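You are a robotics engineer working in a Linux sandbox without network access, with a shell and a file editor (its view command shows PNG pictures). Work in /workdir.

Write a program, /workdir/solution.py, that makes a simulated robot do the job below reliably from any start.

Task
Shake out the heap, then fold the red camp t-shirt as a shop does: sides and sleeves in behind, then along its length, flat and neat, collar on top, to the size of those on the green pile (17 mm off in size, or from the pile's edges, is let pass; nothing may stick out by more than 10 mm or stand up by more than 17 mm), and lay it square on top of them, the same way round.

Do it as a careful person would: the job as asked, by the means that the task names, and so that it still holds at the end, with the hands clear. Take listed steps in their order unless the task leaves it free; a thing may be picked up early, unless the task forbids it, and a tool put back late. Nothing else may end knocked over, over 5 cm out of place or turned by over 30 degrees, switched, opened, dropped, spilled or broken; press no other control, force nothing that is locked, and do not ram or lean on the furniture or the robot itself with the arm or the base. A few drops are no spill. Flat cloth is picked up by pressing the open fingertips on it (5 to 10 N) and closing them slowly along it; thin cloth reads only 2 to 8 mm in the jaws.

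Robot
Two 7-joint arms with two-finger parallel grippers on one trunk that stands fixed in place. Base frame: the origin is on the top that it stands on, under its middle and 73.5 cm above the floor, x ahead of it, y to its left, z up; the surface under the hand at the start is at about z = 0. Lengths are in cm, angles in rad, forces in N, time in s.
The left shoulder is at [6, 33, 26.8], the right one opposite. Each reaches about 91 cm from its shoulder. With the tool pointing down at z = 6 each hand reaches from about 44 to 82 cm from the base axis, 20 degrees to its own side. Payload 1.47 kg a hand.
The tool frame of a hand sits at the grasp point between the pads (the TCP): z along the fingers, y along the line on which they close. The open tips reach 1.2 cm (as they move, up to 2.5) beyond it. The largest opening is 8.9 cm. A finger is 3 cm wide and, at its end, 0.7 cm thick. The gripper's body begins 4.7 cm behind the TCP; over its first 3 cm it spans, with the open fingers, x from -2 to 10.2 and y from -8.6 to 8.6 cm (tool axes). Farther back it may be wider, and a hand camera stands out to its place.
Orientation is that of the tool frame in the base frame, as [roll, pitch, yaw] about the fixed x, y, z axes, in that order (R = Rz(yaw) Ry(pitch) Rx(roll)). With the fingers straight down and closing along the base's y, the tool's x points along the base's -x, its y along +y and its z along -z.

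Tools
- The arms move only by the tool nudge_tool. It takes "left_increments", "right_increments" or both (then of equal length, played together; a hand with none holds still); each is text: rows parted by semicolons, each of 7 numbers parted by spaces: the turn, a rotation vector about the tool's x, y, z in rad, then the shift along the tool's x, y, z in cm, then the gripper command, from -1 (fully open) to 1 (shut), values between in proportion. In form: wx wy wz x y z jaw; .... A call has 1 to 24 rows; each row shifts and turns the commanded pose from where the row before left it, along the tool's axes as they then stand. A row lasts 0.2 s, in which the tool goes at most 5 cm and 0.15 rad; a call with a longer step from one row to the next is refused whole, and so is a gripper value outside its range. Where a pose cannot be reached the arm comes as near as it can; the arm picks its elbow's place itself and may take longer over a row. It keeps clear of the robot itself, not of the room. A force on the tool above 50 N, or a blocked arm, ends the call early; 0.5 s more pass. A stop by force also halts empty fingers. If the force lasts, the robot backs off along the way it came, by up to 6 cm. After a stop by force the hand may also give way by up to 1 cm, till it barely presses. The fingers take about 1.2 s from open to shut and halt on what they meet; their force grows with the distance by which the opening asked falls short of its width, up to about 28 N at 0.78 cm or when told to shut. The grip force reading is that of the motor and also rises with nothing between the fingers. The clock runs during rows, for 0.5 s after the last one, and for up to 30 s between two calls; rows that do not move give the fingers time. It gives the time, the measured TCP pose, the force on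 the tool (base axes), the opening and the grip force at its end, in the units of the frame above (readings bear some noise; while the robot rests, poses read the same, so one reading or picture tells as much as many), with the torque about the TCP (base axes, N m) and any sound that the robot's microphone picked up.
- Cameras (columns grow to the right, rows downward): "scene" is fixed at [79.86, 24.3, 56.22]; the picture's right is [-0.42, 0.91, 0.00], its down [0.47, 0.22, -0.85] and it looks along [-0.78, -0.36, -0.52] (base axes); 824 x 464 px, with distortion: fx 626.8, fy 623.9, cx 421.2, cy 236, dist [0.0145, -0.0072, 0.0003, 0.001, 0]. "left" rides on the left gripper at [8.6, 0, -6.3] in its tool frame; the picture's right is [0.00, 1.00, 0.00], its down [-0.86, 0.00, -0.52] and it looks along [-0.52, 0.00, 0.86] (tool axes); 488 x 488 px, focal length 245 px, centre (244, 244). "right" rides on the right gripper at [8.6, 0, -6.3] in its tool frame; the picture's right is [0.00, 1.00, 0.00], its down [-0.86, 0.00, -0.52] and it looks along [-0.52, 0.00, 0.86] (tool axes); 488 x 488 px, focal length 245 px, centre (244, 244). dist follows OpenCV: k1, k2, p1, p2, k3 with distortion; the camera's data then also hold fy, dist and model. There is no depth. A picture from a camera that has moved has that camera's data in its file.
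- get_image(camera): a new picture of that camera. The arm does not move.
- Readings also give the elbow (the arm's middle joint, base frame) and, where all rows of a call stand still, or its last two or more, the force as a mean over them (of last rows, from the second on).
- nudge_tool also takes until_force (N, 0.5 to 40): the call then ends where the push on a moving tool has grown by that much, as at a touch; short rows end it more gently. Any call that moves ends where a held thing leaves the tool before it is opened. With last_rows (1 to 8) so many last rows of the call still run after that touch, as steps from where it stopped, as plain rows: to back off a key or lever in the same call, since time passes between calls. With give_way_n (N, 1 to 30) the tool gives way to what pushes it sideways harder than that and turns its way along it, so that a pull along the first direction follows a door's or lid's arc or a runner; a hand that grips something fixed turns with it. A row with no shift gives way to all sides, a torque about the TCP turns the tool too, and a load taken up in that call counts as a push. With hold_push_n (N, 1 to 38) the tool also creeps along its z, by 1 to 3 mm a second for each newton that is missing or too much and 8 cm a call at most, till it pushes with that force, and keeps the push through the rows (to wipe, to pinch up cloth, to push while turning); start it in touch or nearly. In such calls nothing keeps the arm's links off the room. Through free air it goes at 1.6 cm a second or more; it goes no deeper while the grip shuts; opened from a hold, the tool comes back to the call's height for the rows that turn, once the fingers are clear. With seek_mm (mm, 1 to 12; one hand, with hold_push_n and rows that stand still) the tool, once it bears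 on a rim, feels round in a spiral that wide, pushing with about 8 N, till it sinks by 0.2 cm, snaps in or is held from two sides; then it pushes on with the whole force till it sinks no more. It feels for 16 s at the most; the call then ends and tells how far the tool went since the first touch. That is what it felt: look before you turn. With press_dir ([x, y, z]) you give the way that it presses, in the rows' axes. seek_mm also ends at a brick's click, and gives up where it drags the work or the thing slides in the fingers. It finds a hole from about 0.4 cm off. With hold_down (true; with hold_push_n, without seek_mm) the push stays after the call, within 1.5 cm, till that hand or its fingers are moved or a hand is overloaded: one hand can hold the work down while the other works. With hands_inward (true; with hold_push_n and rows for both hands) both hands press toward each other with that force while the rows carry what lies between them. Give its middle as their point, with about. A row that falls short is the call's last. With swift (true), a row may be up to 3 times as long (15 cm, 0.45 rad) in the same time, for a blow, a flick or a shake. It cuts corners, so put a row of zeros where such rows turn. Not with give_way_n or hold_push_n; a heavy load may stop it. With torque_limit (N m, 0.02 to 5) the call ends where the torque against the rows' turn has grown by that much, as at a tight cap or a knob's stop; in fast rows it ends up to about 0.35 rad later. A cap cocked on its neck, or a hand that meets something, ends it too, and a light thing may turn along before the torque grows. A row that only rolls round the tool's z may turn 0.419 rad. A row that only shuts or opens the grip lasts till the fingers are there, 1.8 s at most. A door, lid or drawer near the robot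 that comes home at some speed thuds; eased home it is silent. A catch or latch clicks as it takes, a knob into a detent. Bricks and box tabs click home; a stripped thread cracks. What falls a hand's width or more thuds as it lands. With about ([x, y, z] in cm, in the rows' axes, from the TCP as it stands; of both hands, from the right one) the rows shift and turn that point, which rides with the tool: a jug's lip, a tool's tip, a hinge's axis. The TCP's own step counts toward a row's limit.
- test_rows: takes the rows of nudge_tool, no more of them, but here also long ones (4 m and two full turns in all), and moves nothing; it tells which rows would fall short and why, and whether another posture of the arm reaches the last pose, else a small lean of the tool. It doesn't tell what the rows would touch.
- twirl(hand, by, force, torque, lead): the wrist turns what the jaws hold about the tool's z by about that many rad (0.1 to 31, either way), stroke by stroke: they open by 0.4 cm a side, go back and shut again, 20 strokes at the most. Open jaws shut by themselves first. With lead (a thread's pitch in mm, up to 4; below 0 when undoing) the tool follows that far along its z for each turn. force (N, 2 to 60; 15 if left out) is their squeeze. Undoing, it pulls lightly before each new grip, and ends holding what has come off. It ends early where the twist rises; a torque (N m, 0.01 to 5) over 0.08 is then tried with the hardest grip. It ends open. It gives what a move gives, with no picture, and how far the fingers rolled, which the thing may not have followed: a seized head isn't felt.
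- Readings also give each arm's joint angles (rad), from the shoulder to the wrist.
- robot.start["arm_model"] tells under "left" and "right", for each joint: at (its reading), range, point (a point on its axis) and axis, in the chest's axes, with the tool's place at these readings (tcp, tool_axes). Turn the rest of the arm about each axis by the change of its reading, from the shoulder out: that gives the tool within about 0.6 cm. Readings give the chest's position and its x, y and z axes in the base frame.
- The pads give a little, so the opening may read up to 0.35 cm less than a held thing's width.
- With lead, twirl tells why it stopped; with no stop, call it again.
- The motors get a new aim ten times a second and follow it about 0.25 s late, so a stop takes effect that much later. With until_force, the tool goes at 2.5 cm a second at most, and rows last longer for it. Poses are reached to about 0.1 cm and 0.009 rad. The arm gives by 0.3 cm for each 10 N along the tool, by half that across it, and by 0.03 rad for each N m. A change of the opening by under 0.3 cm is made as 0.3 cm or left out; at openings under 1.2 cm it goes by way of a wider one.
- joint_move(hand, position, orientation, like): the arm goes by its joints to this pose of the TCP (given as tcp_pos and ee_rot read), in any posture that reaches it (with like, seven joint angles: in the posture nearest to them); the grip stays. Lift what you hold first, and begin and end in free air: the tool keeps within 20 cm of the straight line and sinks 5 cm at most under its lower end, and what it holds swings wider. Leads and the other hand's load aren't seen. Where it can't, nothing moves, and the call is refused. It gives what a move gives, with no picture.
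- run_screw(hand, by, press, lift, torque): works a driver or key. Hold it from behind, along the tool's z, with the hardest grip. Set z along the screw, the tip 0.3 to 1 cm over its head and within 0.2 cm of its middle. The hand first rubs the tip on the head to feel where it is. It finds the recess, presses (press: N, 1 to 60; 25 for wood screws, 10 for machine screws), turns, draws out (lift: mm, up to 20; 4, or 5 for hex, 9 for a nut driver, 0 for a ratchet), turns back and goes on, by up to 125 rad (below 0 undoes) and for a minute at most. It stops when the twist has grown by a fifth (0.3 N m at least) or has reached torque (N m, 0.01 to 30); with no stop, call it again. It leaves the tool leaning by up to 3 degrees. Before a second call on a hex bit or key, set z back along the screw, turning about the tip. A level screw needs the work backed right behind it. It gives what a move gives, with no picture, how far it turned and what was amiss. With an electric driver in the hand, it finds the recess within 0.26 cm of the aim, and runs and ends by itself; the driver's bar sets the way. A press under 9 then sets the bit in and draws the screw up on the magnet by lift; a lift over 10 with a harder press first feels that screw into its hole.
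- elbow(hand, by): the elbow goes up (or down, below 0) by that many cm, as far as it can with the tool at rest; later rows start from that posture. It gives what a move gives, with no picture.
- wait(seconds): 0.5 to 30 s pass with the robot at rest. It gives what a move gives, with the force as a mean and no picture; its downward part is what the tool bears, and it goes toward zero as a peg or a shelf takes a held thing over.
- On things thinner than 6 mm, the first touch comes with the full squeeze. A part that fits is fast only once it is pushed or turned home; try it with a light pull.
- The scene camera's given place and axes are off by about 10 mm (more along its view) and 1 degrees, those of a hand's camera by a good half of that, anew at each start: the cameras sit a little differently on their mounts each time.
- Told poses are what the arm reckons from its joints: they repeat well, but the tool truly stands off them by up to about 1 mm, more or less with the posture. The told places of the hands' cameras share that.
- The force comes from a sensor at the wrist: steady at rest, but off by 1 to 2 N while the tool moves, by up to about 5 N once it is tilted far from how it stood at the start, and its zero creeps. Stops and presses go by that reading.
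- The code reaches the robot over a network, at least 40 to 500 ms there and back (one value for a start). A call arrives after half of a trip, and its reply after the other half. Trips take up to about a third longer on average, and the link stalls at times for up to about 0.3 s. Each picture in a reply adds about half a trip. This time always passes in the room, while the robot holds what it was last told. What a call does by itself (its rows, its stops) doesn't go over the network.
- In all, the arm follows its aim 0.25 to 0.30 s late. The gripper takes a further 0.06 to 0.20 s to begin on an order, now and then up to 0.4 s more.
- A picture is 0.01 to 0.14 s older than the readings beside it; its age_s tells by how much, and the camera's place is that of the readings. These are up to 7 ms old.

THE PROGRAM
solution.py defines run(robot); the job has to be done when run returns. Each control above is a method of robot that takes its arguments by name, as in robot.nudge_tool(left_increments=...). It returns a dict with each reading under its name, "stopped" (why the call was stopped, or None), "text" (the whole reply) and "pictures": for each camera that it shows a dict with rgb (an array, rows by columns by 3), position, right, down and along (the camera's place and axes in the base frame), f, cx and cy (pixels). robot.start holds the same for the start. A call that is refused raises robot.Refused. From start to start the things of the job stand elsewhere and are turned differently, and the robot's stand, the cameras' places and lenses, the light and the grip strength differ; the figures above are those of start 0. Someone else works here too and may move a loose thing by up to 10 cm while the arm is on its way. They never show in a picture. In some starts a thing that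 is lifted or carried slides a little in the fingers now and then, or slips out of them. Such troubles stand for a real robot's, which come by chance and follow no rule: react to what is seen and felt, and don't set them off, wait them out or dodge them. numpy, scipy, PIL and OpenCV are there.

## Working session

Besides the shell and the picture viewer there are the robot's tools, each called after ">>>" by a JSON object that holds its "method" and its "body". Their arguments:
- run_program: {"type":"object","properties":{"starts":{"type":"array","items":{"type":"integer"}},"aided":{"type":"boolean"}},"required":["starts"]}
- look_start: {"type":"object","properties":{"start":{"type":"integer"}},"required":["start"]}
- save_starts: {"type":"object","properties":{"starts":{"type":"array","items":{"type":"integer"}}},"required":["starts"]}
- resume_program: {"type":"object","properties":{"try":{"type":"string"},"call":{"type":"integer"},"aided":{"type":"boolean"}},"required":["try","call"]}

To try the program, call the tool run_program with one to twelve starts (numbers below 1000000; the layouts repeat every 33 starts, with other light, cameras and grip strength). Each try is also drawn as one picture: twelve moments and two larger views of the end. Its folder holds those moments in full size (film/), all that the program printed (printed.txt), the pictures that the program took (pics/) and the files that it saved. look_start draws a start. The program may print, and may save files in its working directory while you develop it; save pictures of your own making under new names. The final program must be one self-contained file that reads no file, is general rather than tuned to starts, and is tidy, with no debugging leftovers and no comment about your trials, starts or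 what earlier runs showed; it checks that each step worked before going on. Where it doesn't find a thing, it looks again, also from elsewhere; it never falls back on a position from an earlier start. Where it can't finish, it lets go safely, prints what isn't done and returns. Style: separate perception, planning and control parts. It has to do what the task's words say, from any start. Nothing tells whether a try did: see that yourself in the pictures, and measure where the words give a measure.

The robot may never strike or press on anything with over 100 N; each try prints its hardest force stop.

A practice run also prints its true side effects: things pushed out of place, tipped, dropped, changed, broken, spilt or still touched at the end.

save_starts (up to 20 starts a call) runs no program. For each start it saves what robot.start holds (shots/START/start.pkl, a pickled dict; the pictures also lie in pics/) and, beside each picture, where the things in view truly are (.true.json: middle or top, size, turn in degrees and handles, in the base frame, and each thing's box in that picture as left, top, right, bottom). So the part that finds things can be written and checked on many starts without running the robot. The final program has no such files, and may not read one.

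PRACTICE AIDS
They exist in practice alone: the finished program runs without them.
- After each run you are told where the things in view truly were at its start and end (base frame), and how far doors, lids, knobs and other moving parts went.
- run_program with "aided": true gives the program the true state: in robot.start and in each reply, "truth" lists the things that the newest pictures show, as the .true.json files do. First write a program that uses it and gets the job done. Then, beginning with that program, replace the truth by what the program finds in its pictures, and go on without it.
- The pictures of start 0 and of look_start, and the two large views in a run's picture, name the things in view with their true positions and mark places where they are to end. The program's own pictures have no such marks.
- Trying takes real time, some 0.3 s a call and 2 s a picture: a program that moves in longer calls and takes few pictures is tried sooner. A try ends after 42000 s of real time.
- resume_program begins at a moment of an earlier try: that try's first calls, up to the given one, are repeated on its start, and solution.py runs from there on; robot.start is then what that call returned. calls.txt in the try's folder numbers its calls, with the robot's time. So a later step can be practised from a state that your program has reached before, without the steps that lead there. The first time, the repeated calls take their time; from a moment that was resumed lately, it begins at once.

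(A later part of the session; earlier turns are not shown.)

View /workdir/dev/m.png

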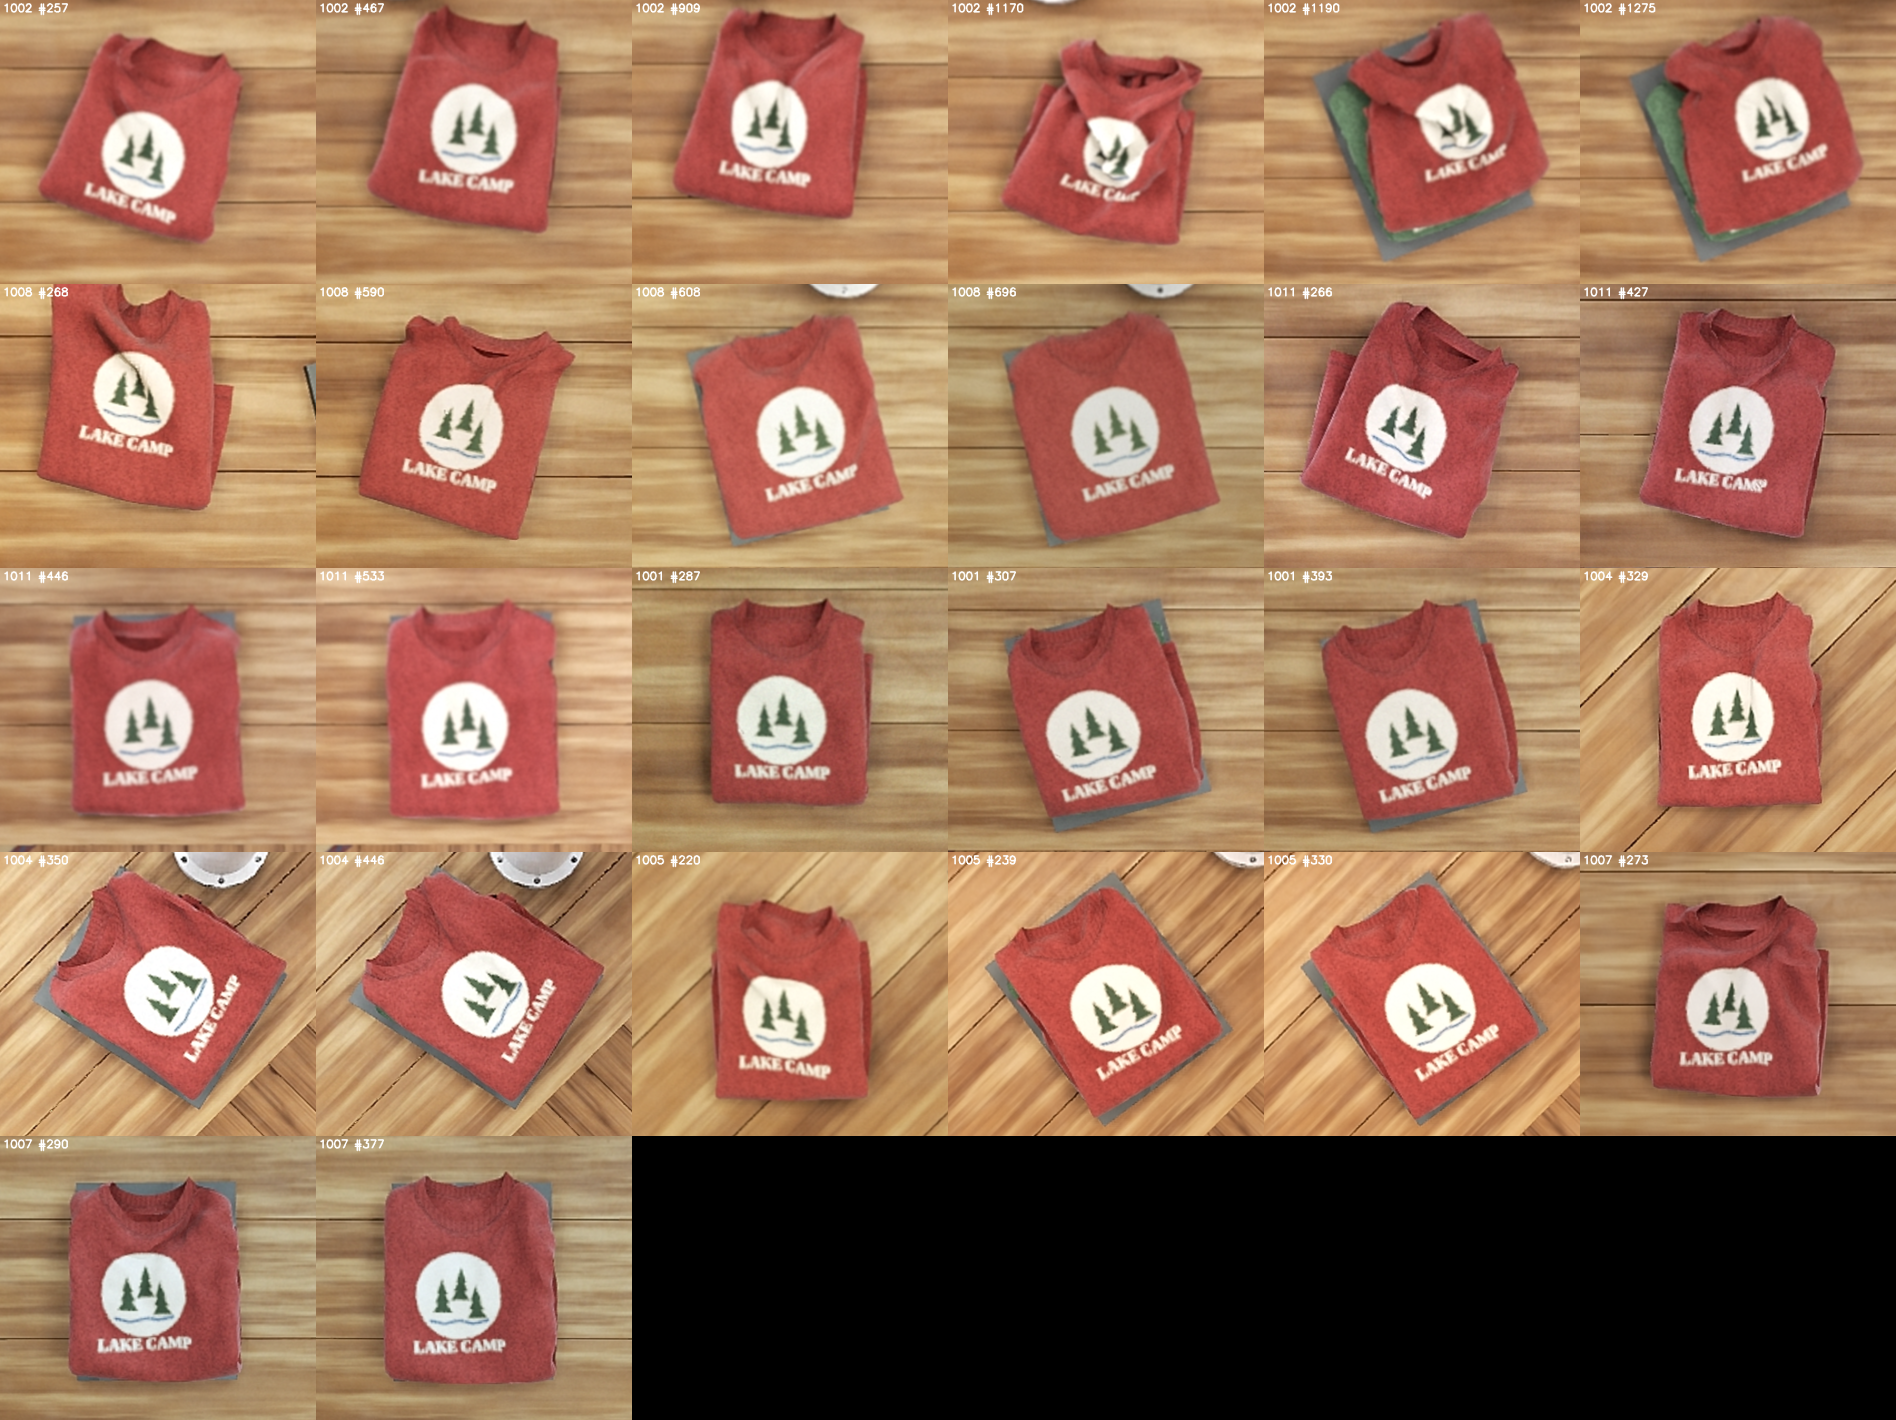

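```bash
cd /workdir; md5sum solution.py old/solution_054.py; wc -l src/*; cat mk.sh; cat src/f_job.py
```

```text
6a3b750a2a6acb757de6e3a4de9da523  solution.py
6a3b750a2a6acb757de6e3a4de9da523  old/solution_054.py
   80 src/a_head.py
  218 src/b_maps.py
  214 src/c_things.py
  139 src/d0_pose.py
   86 src/d1_sites.py
  354 src/d2_moves.py
  205 src/e_control.py
  356 src/f_job.py
 1652 total
#!/bin/bash
cd /workdir; cat src/a_head.py src/b_maps.py src/c_things.py src/d*.py src/e*.py $(ls src/f*.py 2>/dev/null) "$@" > solution.py && python3 -m py_compile solution.py && date
# ---------------------------------------------------------------- the job

ATTEMPTS = 25
PATIENCE, TIME_LIMIT = 1800.0, 2400.0  # s; until then a flaw means folding anew, and a new attempt may begin
OPEN_AREA = 865.0  # the shirt covers at least this when it is draped from two opposite corners
SPREADING = 0.6  # the strip is folded this much narrower than the pile, as it widens when it is handled
RIM = 0.45  # a folded shirt's rounded edges reach this far beyond what is seen of its top, and its collar three times as far


class Job:
    """The steps of the job. Each begins with a look that checks what the step before has left."""

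    def __init__(self, robot):
        self.hands = Hands(robot)
        self.mounts = self.table = self.room = self.airing = self.folding = self.spread = self.view = None
        self.places, self.flaws, self.failed_sites = {}, {}, []

    # looking

    def survey(self):
        pictures = []
        for leg in SURVEY:
            self.hands.travel(leg)
            pictures += [(hand, self.hands.picture(hand)) for hand in HANDS]
        self.mounts = calibrate(pictures)
        views = [View(hand, picture, self.mounts[hand]) for hand, picture in pictures]
        self.table = find_table(views)
        for colour in ("red", "green"):
            found = filter(None, (find_cloth(view, 4.0, colour, grow(self.table, 3)) for view in views))
            best = max(found, key=lambda cloth: (cloth.whole, area(cloth.mask)), default=None)
            self.places[colour] = best.middle() if best else np.array(LOOKOUTS[0], float)

    def look(self, xy, height, turn):
        hand = LEFT if xy[1] > 14 or RIGHT in self.hands.shut() else RIGHT
        self.hands.travel({hand: view_pose(hand, xy, height, SIDE[hand] * math.pi + turn)})
        self.view = View(hand, self.hands.picture(hand), self.mounts[hand])
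        return self.view

    def seek(self, colour, z, height, turn=0.0):
        """Finds a shirt from straight above, where it was last or else from other places."""
        for xy in [self.places[colour]] + LOOKOUTS:
            cloth = find_cloth(self.look(xy, height, turn), z, colour, grow(self.table, 6))
            for _ in range(2):
                if cloth and not (cloth.whole and np.linalg.norm(cloth.middle() - xy) < height / 7):
                    xy = cloth.middle()
                    cloth = find_cloth(self.look(xy, height, turn), z, colour, grow(self.table, 6))
            if cloth:
                self.places[colour] = np.asarray(xy, float)
                return cloth
        raise Lost(f"no {colour} cloth is to be seen on the table")

    def shirt(self, site, z, height=58.0):
        return self.seek("red", z, height, heading(site.ahead))

    def locate_pile(self):
        for turn in (0.0, 0.6, -0.6):
            cloth = self.seek("green", PILE_TOP - 0.6, 50.0, turn)
            if cloth.whole and 280 < area(cloth.mask) < 520 and area(cloth.printed) > 25:
                box = cloth.folded_box(cloth.toward_print())
                pile = Box(box.at(0, -RIM), box.ahead, box.width + 2 * RIM, box.length + 3 * RIM)
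                if not self.room or pile.size_error(self.room.pile) < 1.2:
                    self.room = Room(self.table, pile)
                    return
        raise Setback("the top of the green pile is not in full view")

    def flat_shirt(self):
        """The shirt as it lies on its front at the folding site, and how much of its outline is in place."""
        cloth = self.shirt(self.folding, 0.5)
        hem = self.spread.frame() if self.spread else find_hem(cloth, -self.folding.ahead)
        if cloth.shows_front():
            raise WrongSideUp("the shirt lies on its back")
        if not hem:
            raise Setback("the hem does not lie straight")
        self.spread, share = fit_spread(cloth, hem, self.table)
        return cloth, share

    def demand(self, what, error, limit):
        """Asks for neatness. Once time is short a flaw is only noted, so that the shirt still ends folded."""
        if error > limit:
            self.flaws[what] = f"{what} is {error:.1f} cm off"
            if self.hands.time() < PATIENCE:
                raise Setback(self.flaws[what])

    # opening out

    def take(self, moves):
        return self.hands.take(move for move in moves if self.room.admits(move.preview()))

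    def release(self, ways, steps):
        self.hands.release([retreats(hand, self.hands.pose(hand), way, steps, self.room) for hand, way in ways.items()])

    def persist(self, step, *arguments):
        """Repeats a step whose pinch has missed, each time deeper into the cloth."""
        for depth in (0.0, 0.5, 1.0):
            try:
                return step(*arguments, depth)
            except Miss:
                continue
        raise Setback("the fingers do not get hold of the cloth")

    def trail(self, way, depth):
        """Lifts the shirt by its farthest tip in a way, shakes it and trails it, so that the opposite tip lies free."""
        cloth = self.shirt(self.airing, 1.0)
        self.hands.carry(self.take(bundle_lifts(cloth, way, self.airing, self.room, depth)))
        self.places["red"] = self.airing.at(-4, 15)
        if LEFT in self.hands.shut():
            raise Setback("the shirt had to be fetched with the left hand")
        self.hands.shake(12.0)
        self.hands.carry(trail_legs(self.airing, self.hands.pose(RIGHT).yaw), slack=10.0)

    def take_far_tip(self, depth):
        holding = self.hands.pose(RIGHT)
        view = self.look(self.airing.at(10, 15), 50.0, heading(self.airing.ahead))
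        cloth = find_cloth(view, 0.6, "red", grow(self.table, 6))
        if not cloth:
            raise Setback("the shirt has not come along")
        corner = cloth.corner(lambda points: np.linalg.norm(points - holding.xy, axis=1))
        self.hands.carry(self.take(tip_lifts(corner, holding, self.airing, depth)))

    def take_sleeves(self, depth):
        """The draped shirt's farthest tip is a sleeve; of its near corners the other sleeve is the farther from it."""
        cloth = self.shirt(self.airing, 0.6)
        far = cloth.corner(lambda points: self.airing.local(points)[:, 1] + 0.3 * np.abs(self.airing.local(points)[:, 0]))
        ends = [cloth.corner(lambda points: points @ (self.airing.outward(hand) - 0.5 * self.airing.ahead)) for hand in HANDS]
        near = max(ends, key=lambda end: np.linalg.norm(end[0] - far[0]))
        self.hands.carry(self.take(corner_lifts([far, near], self.airing, CORNER_HANG, depth)))

    def take_hem(self, outward, depth):
        cloth = self.shirt(self.airing, 0.6)
        hem = find_hem(cloth, outward)
        if not hem:
            raise Setback("the hem does not lie free")
        self.hands.carry(self.take(hem_lifts(cloth, hem, self.folding, depth)))

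    def drape(self, site, widest, hang):
        """Stretches and shakes the shirt that hangs from both hands, and lays it down toward the robot."""
        self.hands.stretch(parted(self.hands.poses(HANDS), widest), 1.8)
        width = self.hands.width()
        self.hands.shake(7.0)
        self.hands.raise_elbows()
        self.hands.carry(lay_legs(site, self.hands.poses(HANDS), width, hang), step=3.6, slack=6.0)
        self.release({hand: -site.ahead for hand in HANDS}, sweep_off(3.2 if site is self.folding else 2.0))
        self.places["red"], self.spread = site.at(0, hang / 2), None

    def air(self):
        """Drapes the shirt from two corners; gives it, and its hem where that lies free on the far side."""
        self.drape(self.airing, 47.0, CORNER_HANG)
        cloth = self.shirt(self.airing, 0.6)
        return cloth, find_hem(cloth, self.airing.ahead)

    def first_tip(self, way):
        """The way to a free tip. A heap is shaken out to get one; of a spread shirt it is the sleeve that brings the back up."""
        cloth = self.shirt(self.airing, 1.0)
        hem = next(filter(None, (find_hem(cloth, -direction(turn)) for turn in (0.0, -0.7, 0.7))), None)
        if hem:
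            return unit(hem.outward(LEFT if cloth.shows_front() else RIGHT) + 0.5 * hem.ahead)
        self.persist(self.trail, way)
        self.release({RIGHT: self.airing.outward(RIGHT)}, sweep_off(2.0))
        return way

    def open_out(self):
        """From any state to one in which the shirt lies on its back with the hem free on the far side.

        Draped from a sleeve and the opposite hem corner, the shirt shows which side is up and where its sleeves are.
        Draped from those it is turned over. Other tips bring up the other side. As the collar often hides the print,
        the side is checked again once the shirt is laid flat.
        """
        ahead = self.airing.ahead
        near_left = unit(self.airing.outward(LEFT) - 0.5 * ahead)
        way = self.first_tip(near_left)
        for _ in range(6):
            self.persist(self.trail, way)
            self.persist(self.take_far_tip)
            cloth, hem = self.air()
            turned = not hem and not cloth.shows_front() and area(cloth.mask) > OPEN_AREA
            if turned:
                self.persist(self.take_sleeves)
                cloth, hem = self.air()
            if hem and not cloth.lies_face_down(hem):
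                return
            way = near_left if hem or turned else ahead
        raise Setback("the shirt does not come open")

    def pull_sleeves(self, depth):
        cloth, _ = self.flat_shirt()
        lift, goals = self.take(sleeve_pulls(cloth, self.spread, self.room, depth))
        self.hands.carry([lift])
        self.hands.stretch(goals, 1.4)
        self.release({hand: self.spread.frame().outward(hand) for hand in HANDS}, sweep_off(3.0))

    def smooth_out(self):
        """Draws the sleeves out and tells whether the shirt is fit to be folded; the folds hide a turned-over cuff."""
        for pulls, enough in enumerate((0.85, 0.5, 0.4)):
            if pulls:
                self.persist(self.pull_sleeves)
            cloth, share = self.flat_shirt()
            cover = sleeve_cover(cloth, self.spread, self.table)
            if share < 0.8 or np.linalg.norm(self.spread.axes[1]) < 0.965 or cover < 0.25:
                break
            if cover > enough:
                return True
        return False

    def lay_flat(self):
        for outward in (self.airing.ahead, -self.folding.ahead, -self.folding.ahead):
            self.persist(self.take_hem, outward)
            self.drape(self.folding, 28.8, HEM_HANG)
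            if self.smooth_out():
                return
        raise Setback("the shirt does not lie flat")

    # folding

    def fold_parts(self, side, parts, depth):
        cloth, half = self.shirt(self.folding, 0.5), (self.room.pile.width - SPREADING) / 2
        if side == LEFT:
            errors = half_widths(cloth, self.spread.frame(), RIGHT) - half
            self.demand("the first side", max(errors.max(), -0.6 * errors.min()), 1.5)
            half -= np.clip(np.median(errors), -0.25, 0.8)
        self.hands.carry(self.take(side_folds(cloth, self.spread, side, parts, half, self.room, depth)), step=3.5)
        self.release({hand: -self.spread.frame().outward(side) for hand in self.hands.shut()}, sweep_off(2.2))

    def fold_side(self, side):
        """Folds a side in with both hands, or part by part where there is room for one hand only."""
        try:
            self.persist(self.fold_parts, side, ("sleeve", "hem"))
        except OutOfReach:
            for part in ("hem", "sleeve"):
                self.persist(self.fold_parts, side, (part,))

    def strip(self):
        cloth = self.shirt(self.folding, 0.8)
        return cloth, find_strip(cloth, self.spread.frame().ahead)

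    def draw_in(self, depth):
        """Where the shoulders hang over the table's edge, takes them back onto it."""
        cloth, strip = self.strip()
        self.demand("the width", abs(strip.width + SPREADING / 2 - self.room.pile.width), 1.7)
        if overhang(strip, self.room) > 1.5:
            self.hands.carry(self.take(strip_pleats(cloth, strip, self.room, depth)), step=2.5)
            self.release({hand: strip.outward(hand) for hand in HANDS}, SLIP_OUT)

    def fold_length(self, depth):
        cloth, strip = self.strip()
        self.hands.carry(self.take(length_folds(cloth, strip, self.room, depth)), step=3.5)
        self.places["red"] = (self.hands.pose(LEFT).xy + self.hands.pose(RIGHT).xy) / 2 + 8 * strip.ahead
        self.release({hand: -strip.ahead for hand in HANDS}, sweep_off(4.8))

    def packet(self, z, ahead):
        cloth = self.seek("red", z, 40.5 + z)
        if not cloth.shows_front():
            raise Setback("the shirt's front is not on top")
        packet = cloth.folded_box(ahead)
        self.demand("an edge", cloth.jut(packet), 1.0)
        return cloth, packet

    def stack(self, depth):
        self.locate_pile()
        cloth, packet = self.packet(1.8, self.spread.frame().ahead)
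        self.demand("the size", packet.size_error(self.room.pile), 1.8)
        lift = self.take(packet_lifts(cloth, packet, depth))
        held, pile = self.hands.poses(HANDS), self.room.pile
        self.hands.carry(lift, step=3.5)
        legs = self.hands.first_reachable(stackings(packet, held, replace(pile, centre=pile.at(0.25, 0))))
        self.places["red"] = pile.centre
        self.hands.carry(legs[:2], step=3.0)
        self.hands.raise_elbows()
        self.hands.carry(legs[2:], step=2.0)
        self.release({hand: pile.outward(hand) for hand in HANDS}, UNHOOK)

    def check_landing(self):
        if np.linalg.norm(self.seek("red", PILE_TOP + 1.8, PILE_TOP + 42.3).middle() - self.room.pile.centre) > 3.0:
            raise Setback("the shirt has not come to lie on the pile")

    def flatten(self):
        pile = self.room.pile
        places = pat_places(pile)
        for hand in sorted(HANDS, key=lambda hand: abs(np.linalg.norm(pile.centre - SHOULDER[hand]) - 45)):
            places = [pose.xy for pose in pat_poses(hand, pile, places) if not self.hands.pat(hand, pose)]

    def inspect(self):
        """Checks the stacked shirt against where the pile was, and against what is still to be seen of it."""
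        self.flaws, pile = {}, self.room.pile
        cloth, packet = self.packet(PILE_TOP + 1.8, pile.ahead)
        self.demand("the size", packet.size_error(pile), 1.5)
        self.demand("the place", np.abs(pile.local(packet.corners()) - pile.local(pile.corners())).max(), 1.6)
        green = find_cloth(self.view, PILE_TOP, "green", self.table & (distance_map(pile.centre) < 26))
        if green:
            self.demand("the pile's edge", -np.percentile(clearance(packet.mask())[green.mask], 1), 1.7)

    # the whole

    def attempt(self):
        if not self.room:
            self.locate_pile()
        self.airing, self.folding = self.room.airing_site(self.failed_sites), None
        self.open_out()
        with suppress(Setback):
            self.locate_pile()
        self.folding = self.room.folding_site(self.failed_sites)
        self.lay_flat()
        for side in (RIGHT, LEFT):
            self.fold_side(side)
        self.persist(self.draw_in)
        self.persist(self.fold_length)
        self.persist(self.stack)
        self.check_landing()
        with suppress(Setback):
            self.flatten()
        self.inspect()

    def abandon(self, setback):
        if self.airing and not isinstance(setback, WrongSideUp):
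            self.failed_sites.append(self.folding or self.airing)
        self.put_down()

    def put_down(self):
        """Lays down what the hands still hold and takes them clear."""
        holding = [hand for hand in self.hands.shut() if hand not in self.hands.empty()]
        carrier = next((hand for hand in holding[::-1] if self.hands.pose(hand).tip[2] > 14), None)
        for _ in range(3):
            try:
                others = [hand for hand in self.hands.shut() if hand != carrier]
                if others:
                    self.hands.open(others)
                self.hands.travel({})
                if carrier in self.hands.shut():
                    self.hands.move(put_down_legs(carrier, self.hands.pose(carrier), self.airing), slack=math.inf)
                    self.hands.open([carrier])
                    self.places["red"] = self.airing.at(0, 15)
                return self.hands.travel({})
            except Setback as setback:
                print("While letting go:", setback)


def run(robot):
    job = Job(robot)
    try:
        job.survey()
        for _ in range(ATTEMPTS):
            try:
                job.attempt()
                break
            except Setback as setback:
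                if job.hands.time() > TIME_LIMIT:
                    raise
                print("Starting again:", setback)
                job.abandon(setback)
        else:
            raise Setback("no attempt came to its end")
        flaws = ", ".join(job.flaws.values())
        print(f"Not done neatly: {flaws}." if flaws else "The red shirt lies folded on the green pile.")
    except (Lost, Setback) as trouble:
        print(f"Not done, the shirt is not folded and stacked: {trouble}.")
    finally:
        job.put_down()
```

```bash
cd /workdir; cat src/a_head.py; cat src/e_control.py
```

```text
"""Shake out the red t-shirt, fold it as a shop does and lay it on the green pile.

Lengths are in cm and angles in rad, in the robot's base frame. The file has four parts:
perception (pictures to maps and poses), planning (where to grip and which way to go),
control (hand motions) and the job, which ties them together and checks every step.
"""
import math
from contextlib import suppress
from dataclasses import dataclass, replace
from itertools import permutations, product
from typing import Callable

import cv2
import numpy as np
from scipy import ndimage
from scipy.optimize import least_squares
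from scipy.spatial.transform import Rotation

LEFT, RIGHT = HANDS = ("left", "right")
SIDE = {LEFT: 1, RIGHT: -1}
SHOULDER = {LEFT: np.array([6.0, 33.0]), RIGHT: np.array([6.0, -33.0])}
rad = math.radians


class Setback(Exception):
    """A step did not go as planned."""


class Lost(Exception):
    """Something that the job needs cannot be found."""


class Miss(Setback):
    """The fingers shut on nothing."""


class OutOfReach(Setback):
    """The arms find no way for a move."""


class WrongSideUp(Setback):
    """The shirt has come to lie flat with its print upward."""


def unit(v):
    return np.asarray(v, float) / (np.linalg.norm(v) + 1e-9)


def perp(v):
    return np.array([-v[1], v[0]])


def heading(v):
    return math.atan2(v[1], v[0])


def direction(angle):
    return np.array([math.cos(angle), math.sin(angle)])


def near_angle(angle, reference, period):
    return angle + period * round((reference - angle) / period)


def dense(polygon, step=1.0):
    """Evenly spaced points round a polygon."""
    ends = zip(polygon, np.roll(polygon, -1, axis=0))
    return np.vstack([np.linspace(a, b, math.ceil(np.linalg.norm(b - a) / step), endpoint=False) for a, b in ends])


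def mirrored(half):
    """The closed, symmetric polygon of which one half is given."""
    half = np.array(half, float)
    return np.vstack([half, half[::-1] * [-1, 1]])


def other(hand):
    return LEFT if hand == RIGHT else RIGHT


# ---------------------------------------------------------------- control

WIDEST = 8.9


class Arms:
    """Moves the hands through poses and notices stops and poses that were not reached."""

    def __init__(self, robot):
        self.robot, self.reply = robot, robot.start
        self.asked = {hand: self.gap(hand) if self.gap(hand) > 1.5 else 0.0 for hand in HANDS}

    def time(self):
        return self.reply["t"]

    def gap(self, hand):
        return self.reply[hand + "_finger_gap"]

    def force(self, hand):
        return np.array(self.reply[hand + "_wrist_force"], float)

    def pose(self, hand):
        """The measured pose, with the opening that was last asked for."""
        axes = Rotation.from_euler("xyz", self.reply[hand + "_ee_rot"]).as_matrix()
        tip = np.array(self.reply[hand + "_tcp_pos"], float) + FINGER * axes[:, 2]
        lean = unit(axes[:2, 2]) * math.acos(min(1.0, -axes[2, 2]))
        wound = easy_yaw(hand, tip) + SIDE[hand] * self.reply[hand + "_joint angles"][6]
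        yaw = near_angle(heading(-(leaning(lean).T @ axes)[:2, 0]), wound, 2 * math.pi)
        return Pose(tip, yaw, lean, self.asked[hand])

    def poses(self, hands):
        return {hand: self.pose(hand) for hand in hands}

    def track(self, legs, step, turn):
        """Each hand's poses, row by row. A leg maps hands to poses and may name its least "rows"."""
        track = {hand: [self.pose(hand)] for hand in HANDS if any(hand in leg for leg in legs)}
        for leg in legs:
            spans = {hand: (poses[-1], leg.get(hand, poses[-1])) for hand, poses in track.items()}
            rows = max([leg.get("rows", 1)] + [a.rows_to(b, step, turn) for a, b in spans.values()])
            for hand, (a, b) in spans.items():
                track[hand] += [a.blend(b, (i + 1) / rows) for i in range(rows)]
        return track

    @staticmethod
    def increments(track, first, last):
        def row(a, b):
            axes = a.axes()
            numbers = [*Rotation.from_matrix(axes.T @ b.axes()).as_rotvec(), *(axes.T @ (b.tcp() - a.tcp())),
                       np.clip(1 - 2 * b.gap / WIDEST, -1, 1)]
            return " ".join(f"{number:.5f}" for number in numbers)

        return {hand + "_increments": ";".join(map(row, poses[first:last], poses[first + 1:last + 1]))
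                for hand, poses in track.items()}

    def can_reach(self, legs):
        track = self.track([{hand: leg[hand] for hand in HANDS if hand in leg} for leg in legs], 200.0, 1.6)
        reply = self.robot.test_rows(**self.increments(track, 0, 24))
        return not any("fall short" in key for key in reply)

    def move(self, legs, step=4.6, turn=0.14, slack=1.5, **options):
        """Runs the legs; returns False where until_force ended them."""
        track = self.track(legs, step, turn)
        count = len(next(iter(track.values()))) - 1
        share = math.ceil(count / math.ceil(count / 24))
        for first in range(0, count, share):
            last = min(first + share, count)
            try:
                self.reply = self.robot.nudge_tool(**self.increments(track, first, last), **options)
            except self.robot.Refused as refusal:
                raise Setback(str(refusal)) from refusal
            self.asked.update({hand: poses[last].gap for hand, poses in track.items()})
            if self.reply["stopped"]:
                if "until_force" in options and "left the tool" not in self.reply["stopped"]:
                    return False
                raise Setback(self.reply["stopped"])
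            for hand, poses in track.items():
                if np.linalg.norm(self.pose(hand).tip - poses[last].tip) > slack:
                    raise Setback(f"the {hand} hand did not reach its place")
        return True

    def swing(self, hand, pose):
        """Takes a hand to a pose by the joints, elbow up, unless the arm finds no way."""
        try:
            self.reply = self.robot.joint_move(hand=hand, position=pose.tcp().tolist(), like=posture(hand, pose),
                                               orientation=Rotation.from_matrix(pose.axes()).as_euler("xyz").tolist())
        except self.robot.Refused:
            return
        if self.reply["stopped"]:
            raise Setback(self.reply["stopped"])

    def raise_elbows(self):
        for hand in HANDS:
            if abs(self.reply[hand + "_joint angles"][2]) > 0.8:
                with suppress(self.robot.Refused):
                    self.reply = self.robot.elbow(hand=hand, by=25)

    def picture(self, hand):
        return self.robot.get_image(camera=hand)["pictures"][hand]


class Hands(Arms):
    """The gestures with cloth: pinching, carrying, shaking, stretching and letting go."""

    def shut(self):
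        return [hand for hand in HANDS if self.asked[hand] == 0]

    def empty(self):
        return [hand for hand in self.shut() if self.gap(hand) < 0.12]

    def away(self, leg):
        """Those of the poses that their hands are not in yet."""
        return {hand: pose for hand, pose in leg.items() if self.pose(hand).rows_to(pose, 1.5, 0.1) > 1}

    def travel(self, leg):
        """Takes the free hands up and on to the given poses, or else aside; tells whether they got there."""
        self.raise_elbows()
        free = self.poses(hand for hand in HANDS if hand not in self.shut())
        low = {hand: moved(hand, pose, z=CLEAR_HEIGHT - pose.tip[2])
               for hand, pose in free.items() if pose.tip[2] < CLEAR_HEIGHT - 2}
        if low:
            with suppress(Setback):
                self.move([parted(low, ELBOW_ROOM)], slack=math.inf)
        goals = {hand: leg.get(hand) or parked(hand) for hand in sorted(free, key=lambda hand: (hand in leg, -free[hand].tip[2]))}
        for first in (True, False, False):
            for hand, pose in self.away(goals).items():
                self.swing(hand, pose)
            if first and len(self.away(goals)) == 2:  # each arm may stand in the other's way
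                self.swing(LEFT, parked(LEFT))
        return not any(hand in leg for hand in self.away(goals))

    def approach(self, leg):
        """Travels to the poses; hands that end close together come in from the sides."""
        return all(map(self.travel, [parted(leg, ELBOW_ROOM), leg] if self.away(leg) else [leg]))

    def first_reachable(self, paths):
        for legs in paths:
            if self.can_reach(legs):
                return legs
        raise OutOfReach("the arms do not reach")

    def take(self, moves):
        """Pinches the cloth for the first move that is within reach, and gives that move's path."""
        for move in moves:
            if move.suits_wrists() and self.approach(move.overhead()) and self.can_reach(move.preview()):
                break
        else:
            raise OutOfReach("the arms do not reach")
        self.move([move.hover(3.5), {"rows": 3, **move.hover()}])
        if any(self.force(hand)[2] > 12 for hand in move.pinches):
            raise Setback("a finger has met something hard")
        now = self.poses(move.pinches)
        shut = {hand: replace(pose, tip=pose.tip + move.pinches[hand].travel, gap=0.0) for hand, pose in now.items()}
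        self.move([{"rows": 5, **now}, {"rows": 6, **shut}, {"rows": 1}], hold_push_n=7, slack=math.inf)
        held = self.poses(move.pinches)
        if self.empty() or any(self.gap(hand) > 1.6 for hand in held):
            self.open(held)
            raise Miss("the fingers did not get hold of the cloth")
        return move.path(held)

    def carry(self, legs, **options):
        finished = self.move(legs, **{"slack": 4.0, **options})
        if self.empty():
            raise Setback("the shirt slipped out of the fingers")
        return finished

    def shake(self, stroke):
        up = self.poses(self.shut())
        down = {hand: moved(hand, pose, z=-stroke) for hand, pose in up.items()}
        self.carry([down, {"rows": 1}, up, {"rows": 1}] * 2, step=14.0, turn=0.4, swift=True)

    def width(self):
        return float(np.linalg.norm(self.pose(LEFT).xy - self.pose(RIGHT).xy))

    def stretch(self, goals, force):
        """Parts the hands toward their goals, but only until the cloth between them is just taut."""
        across, slack_forces = unit(self.pose(LEFT).xy - self.pose(RIGHT).xy), self.force(RIGHT) - self.force(LEFT)
        for _ in range(5):
            pull = (self.force(RIGHT) - self.force(LEFT) - slack_forces)[:2] @ across / 2
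            if pull > 0.8 or self.carry([goals], step=0.4, until_force=force):
                return

    def open(self, hands):
        """Opens the fingers where they are and lifts them off."""
        now = self.poses(hands)
        self.move([{"rows": 3, **{hand: pose.shifted(z=0.2, gap=3.0) for hand, pose in now.items()}},
                   {hand: moved(hand, pose, z=3.0, gap=3.0) for hand, pose in now.items()}], step=1.6, slack=math.inf)

    def pat(self, hand, pose):
        """Presses the fingertips lightly on a place; tells whether it was within reach."""
        above, near = ({hand: moved(hand, pose, z=z)} for z in (5.0, 2.4))
        if self.pose(hand).tip[2] > CLEAR_HEIGHT - 2:
            self.travel({hand: moved(hand, pose, z=CLEAR_HEIGHT - pose.tip[2])})
        if not self.can_reach([above, {hand: pose}]):
            return False
        self.move([above, near], step=3.0)
        self.move([{hand: pose.shifted(z=-0.3)}], step=0.5, until_force=9)
        self.move([above], step=3.0)
        return True

    def release(self, options):
        """Opens the fingers a little and takes them off the cloth, each hand by the first of its ways that it reaches."""
        ways = [next(filter(self.can_reach, each[:-1]), each[-1]) for each in options]
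        first, *rest = ({hand: pose for part in parts for hand, pose in part.items()} for parts in zip(*ways))
        with suppress(Setback):  # a way that ends early is made up for when the hands rise
            self.move([{"rows": 3, **first}, *rest], step=1.6, slack=math.inf)
```

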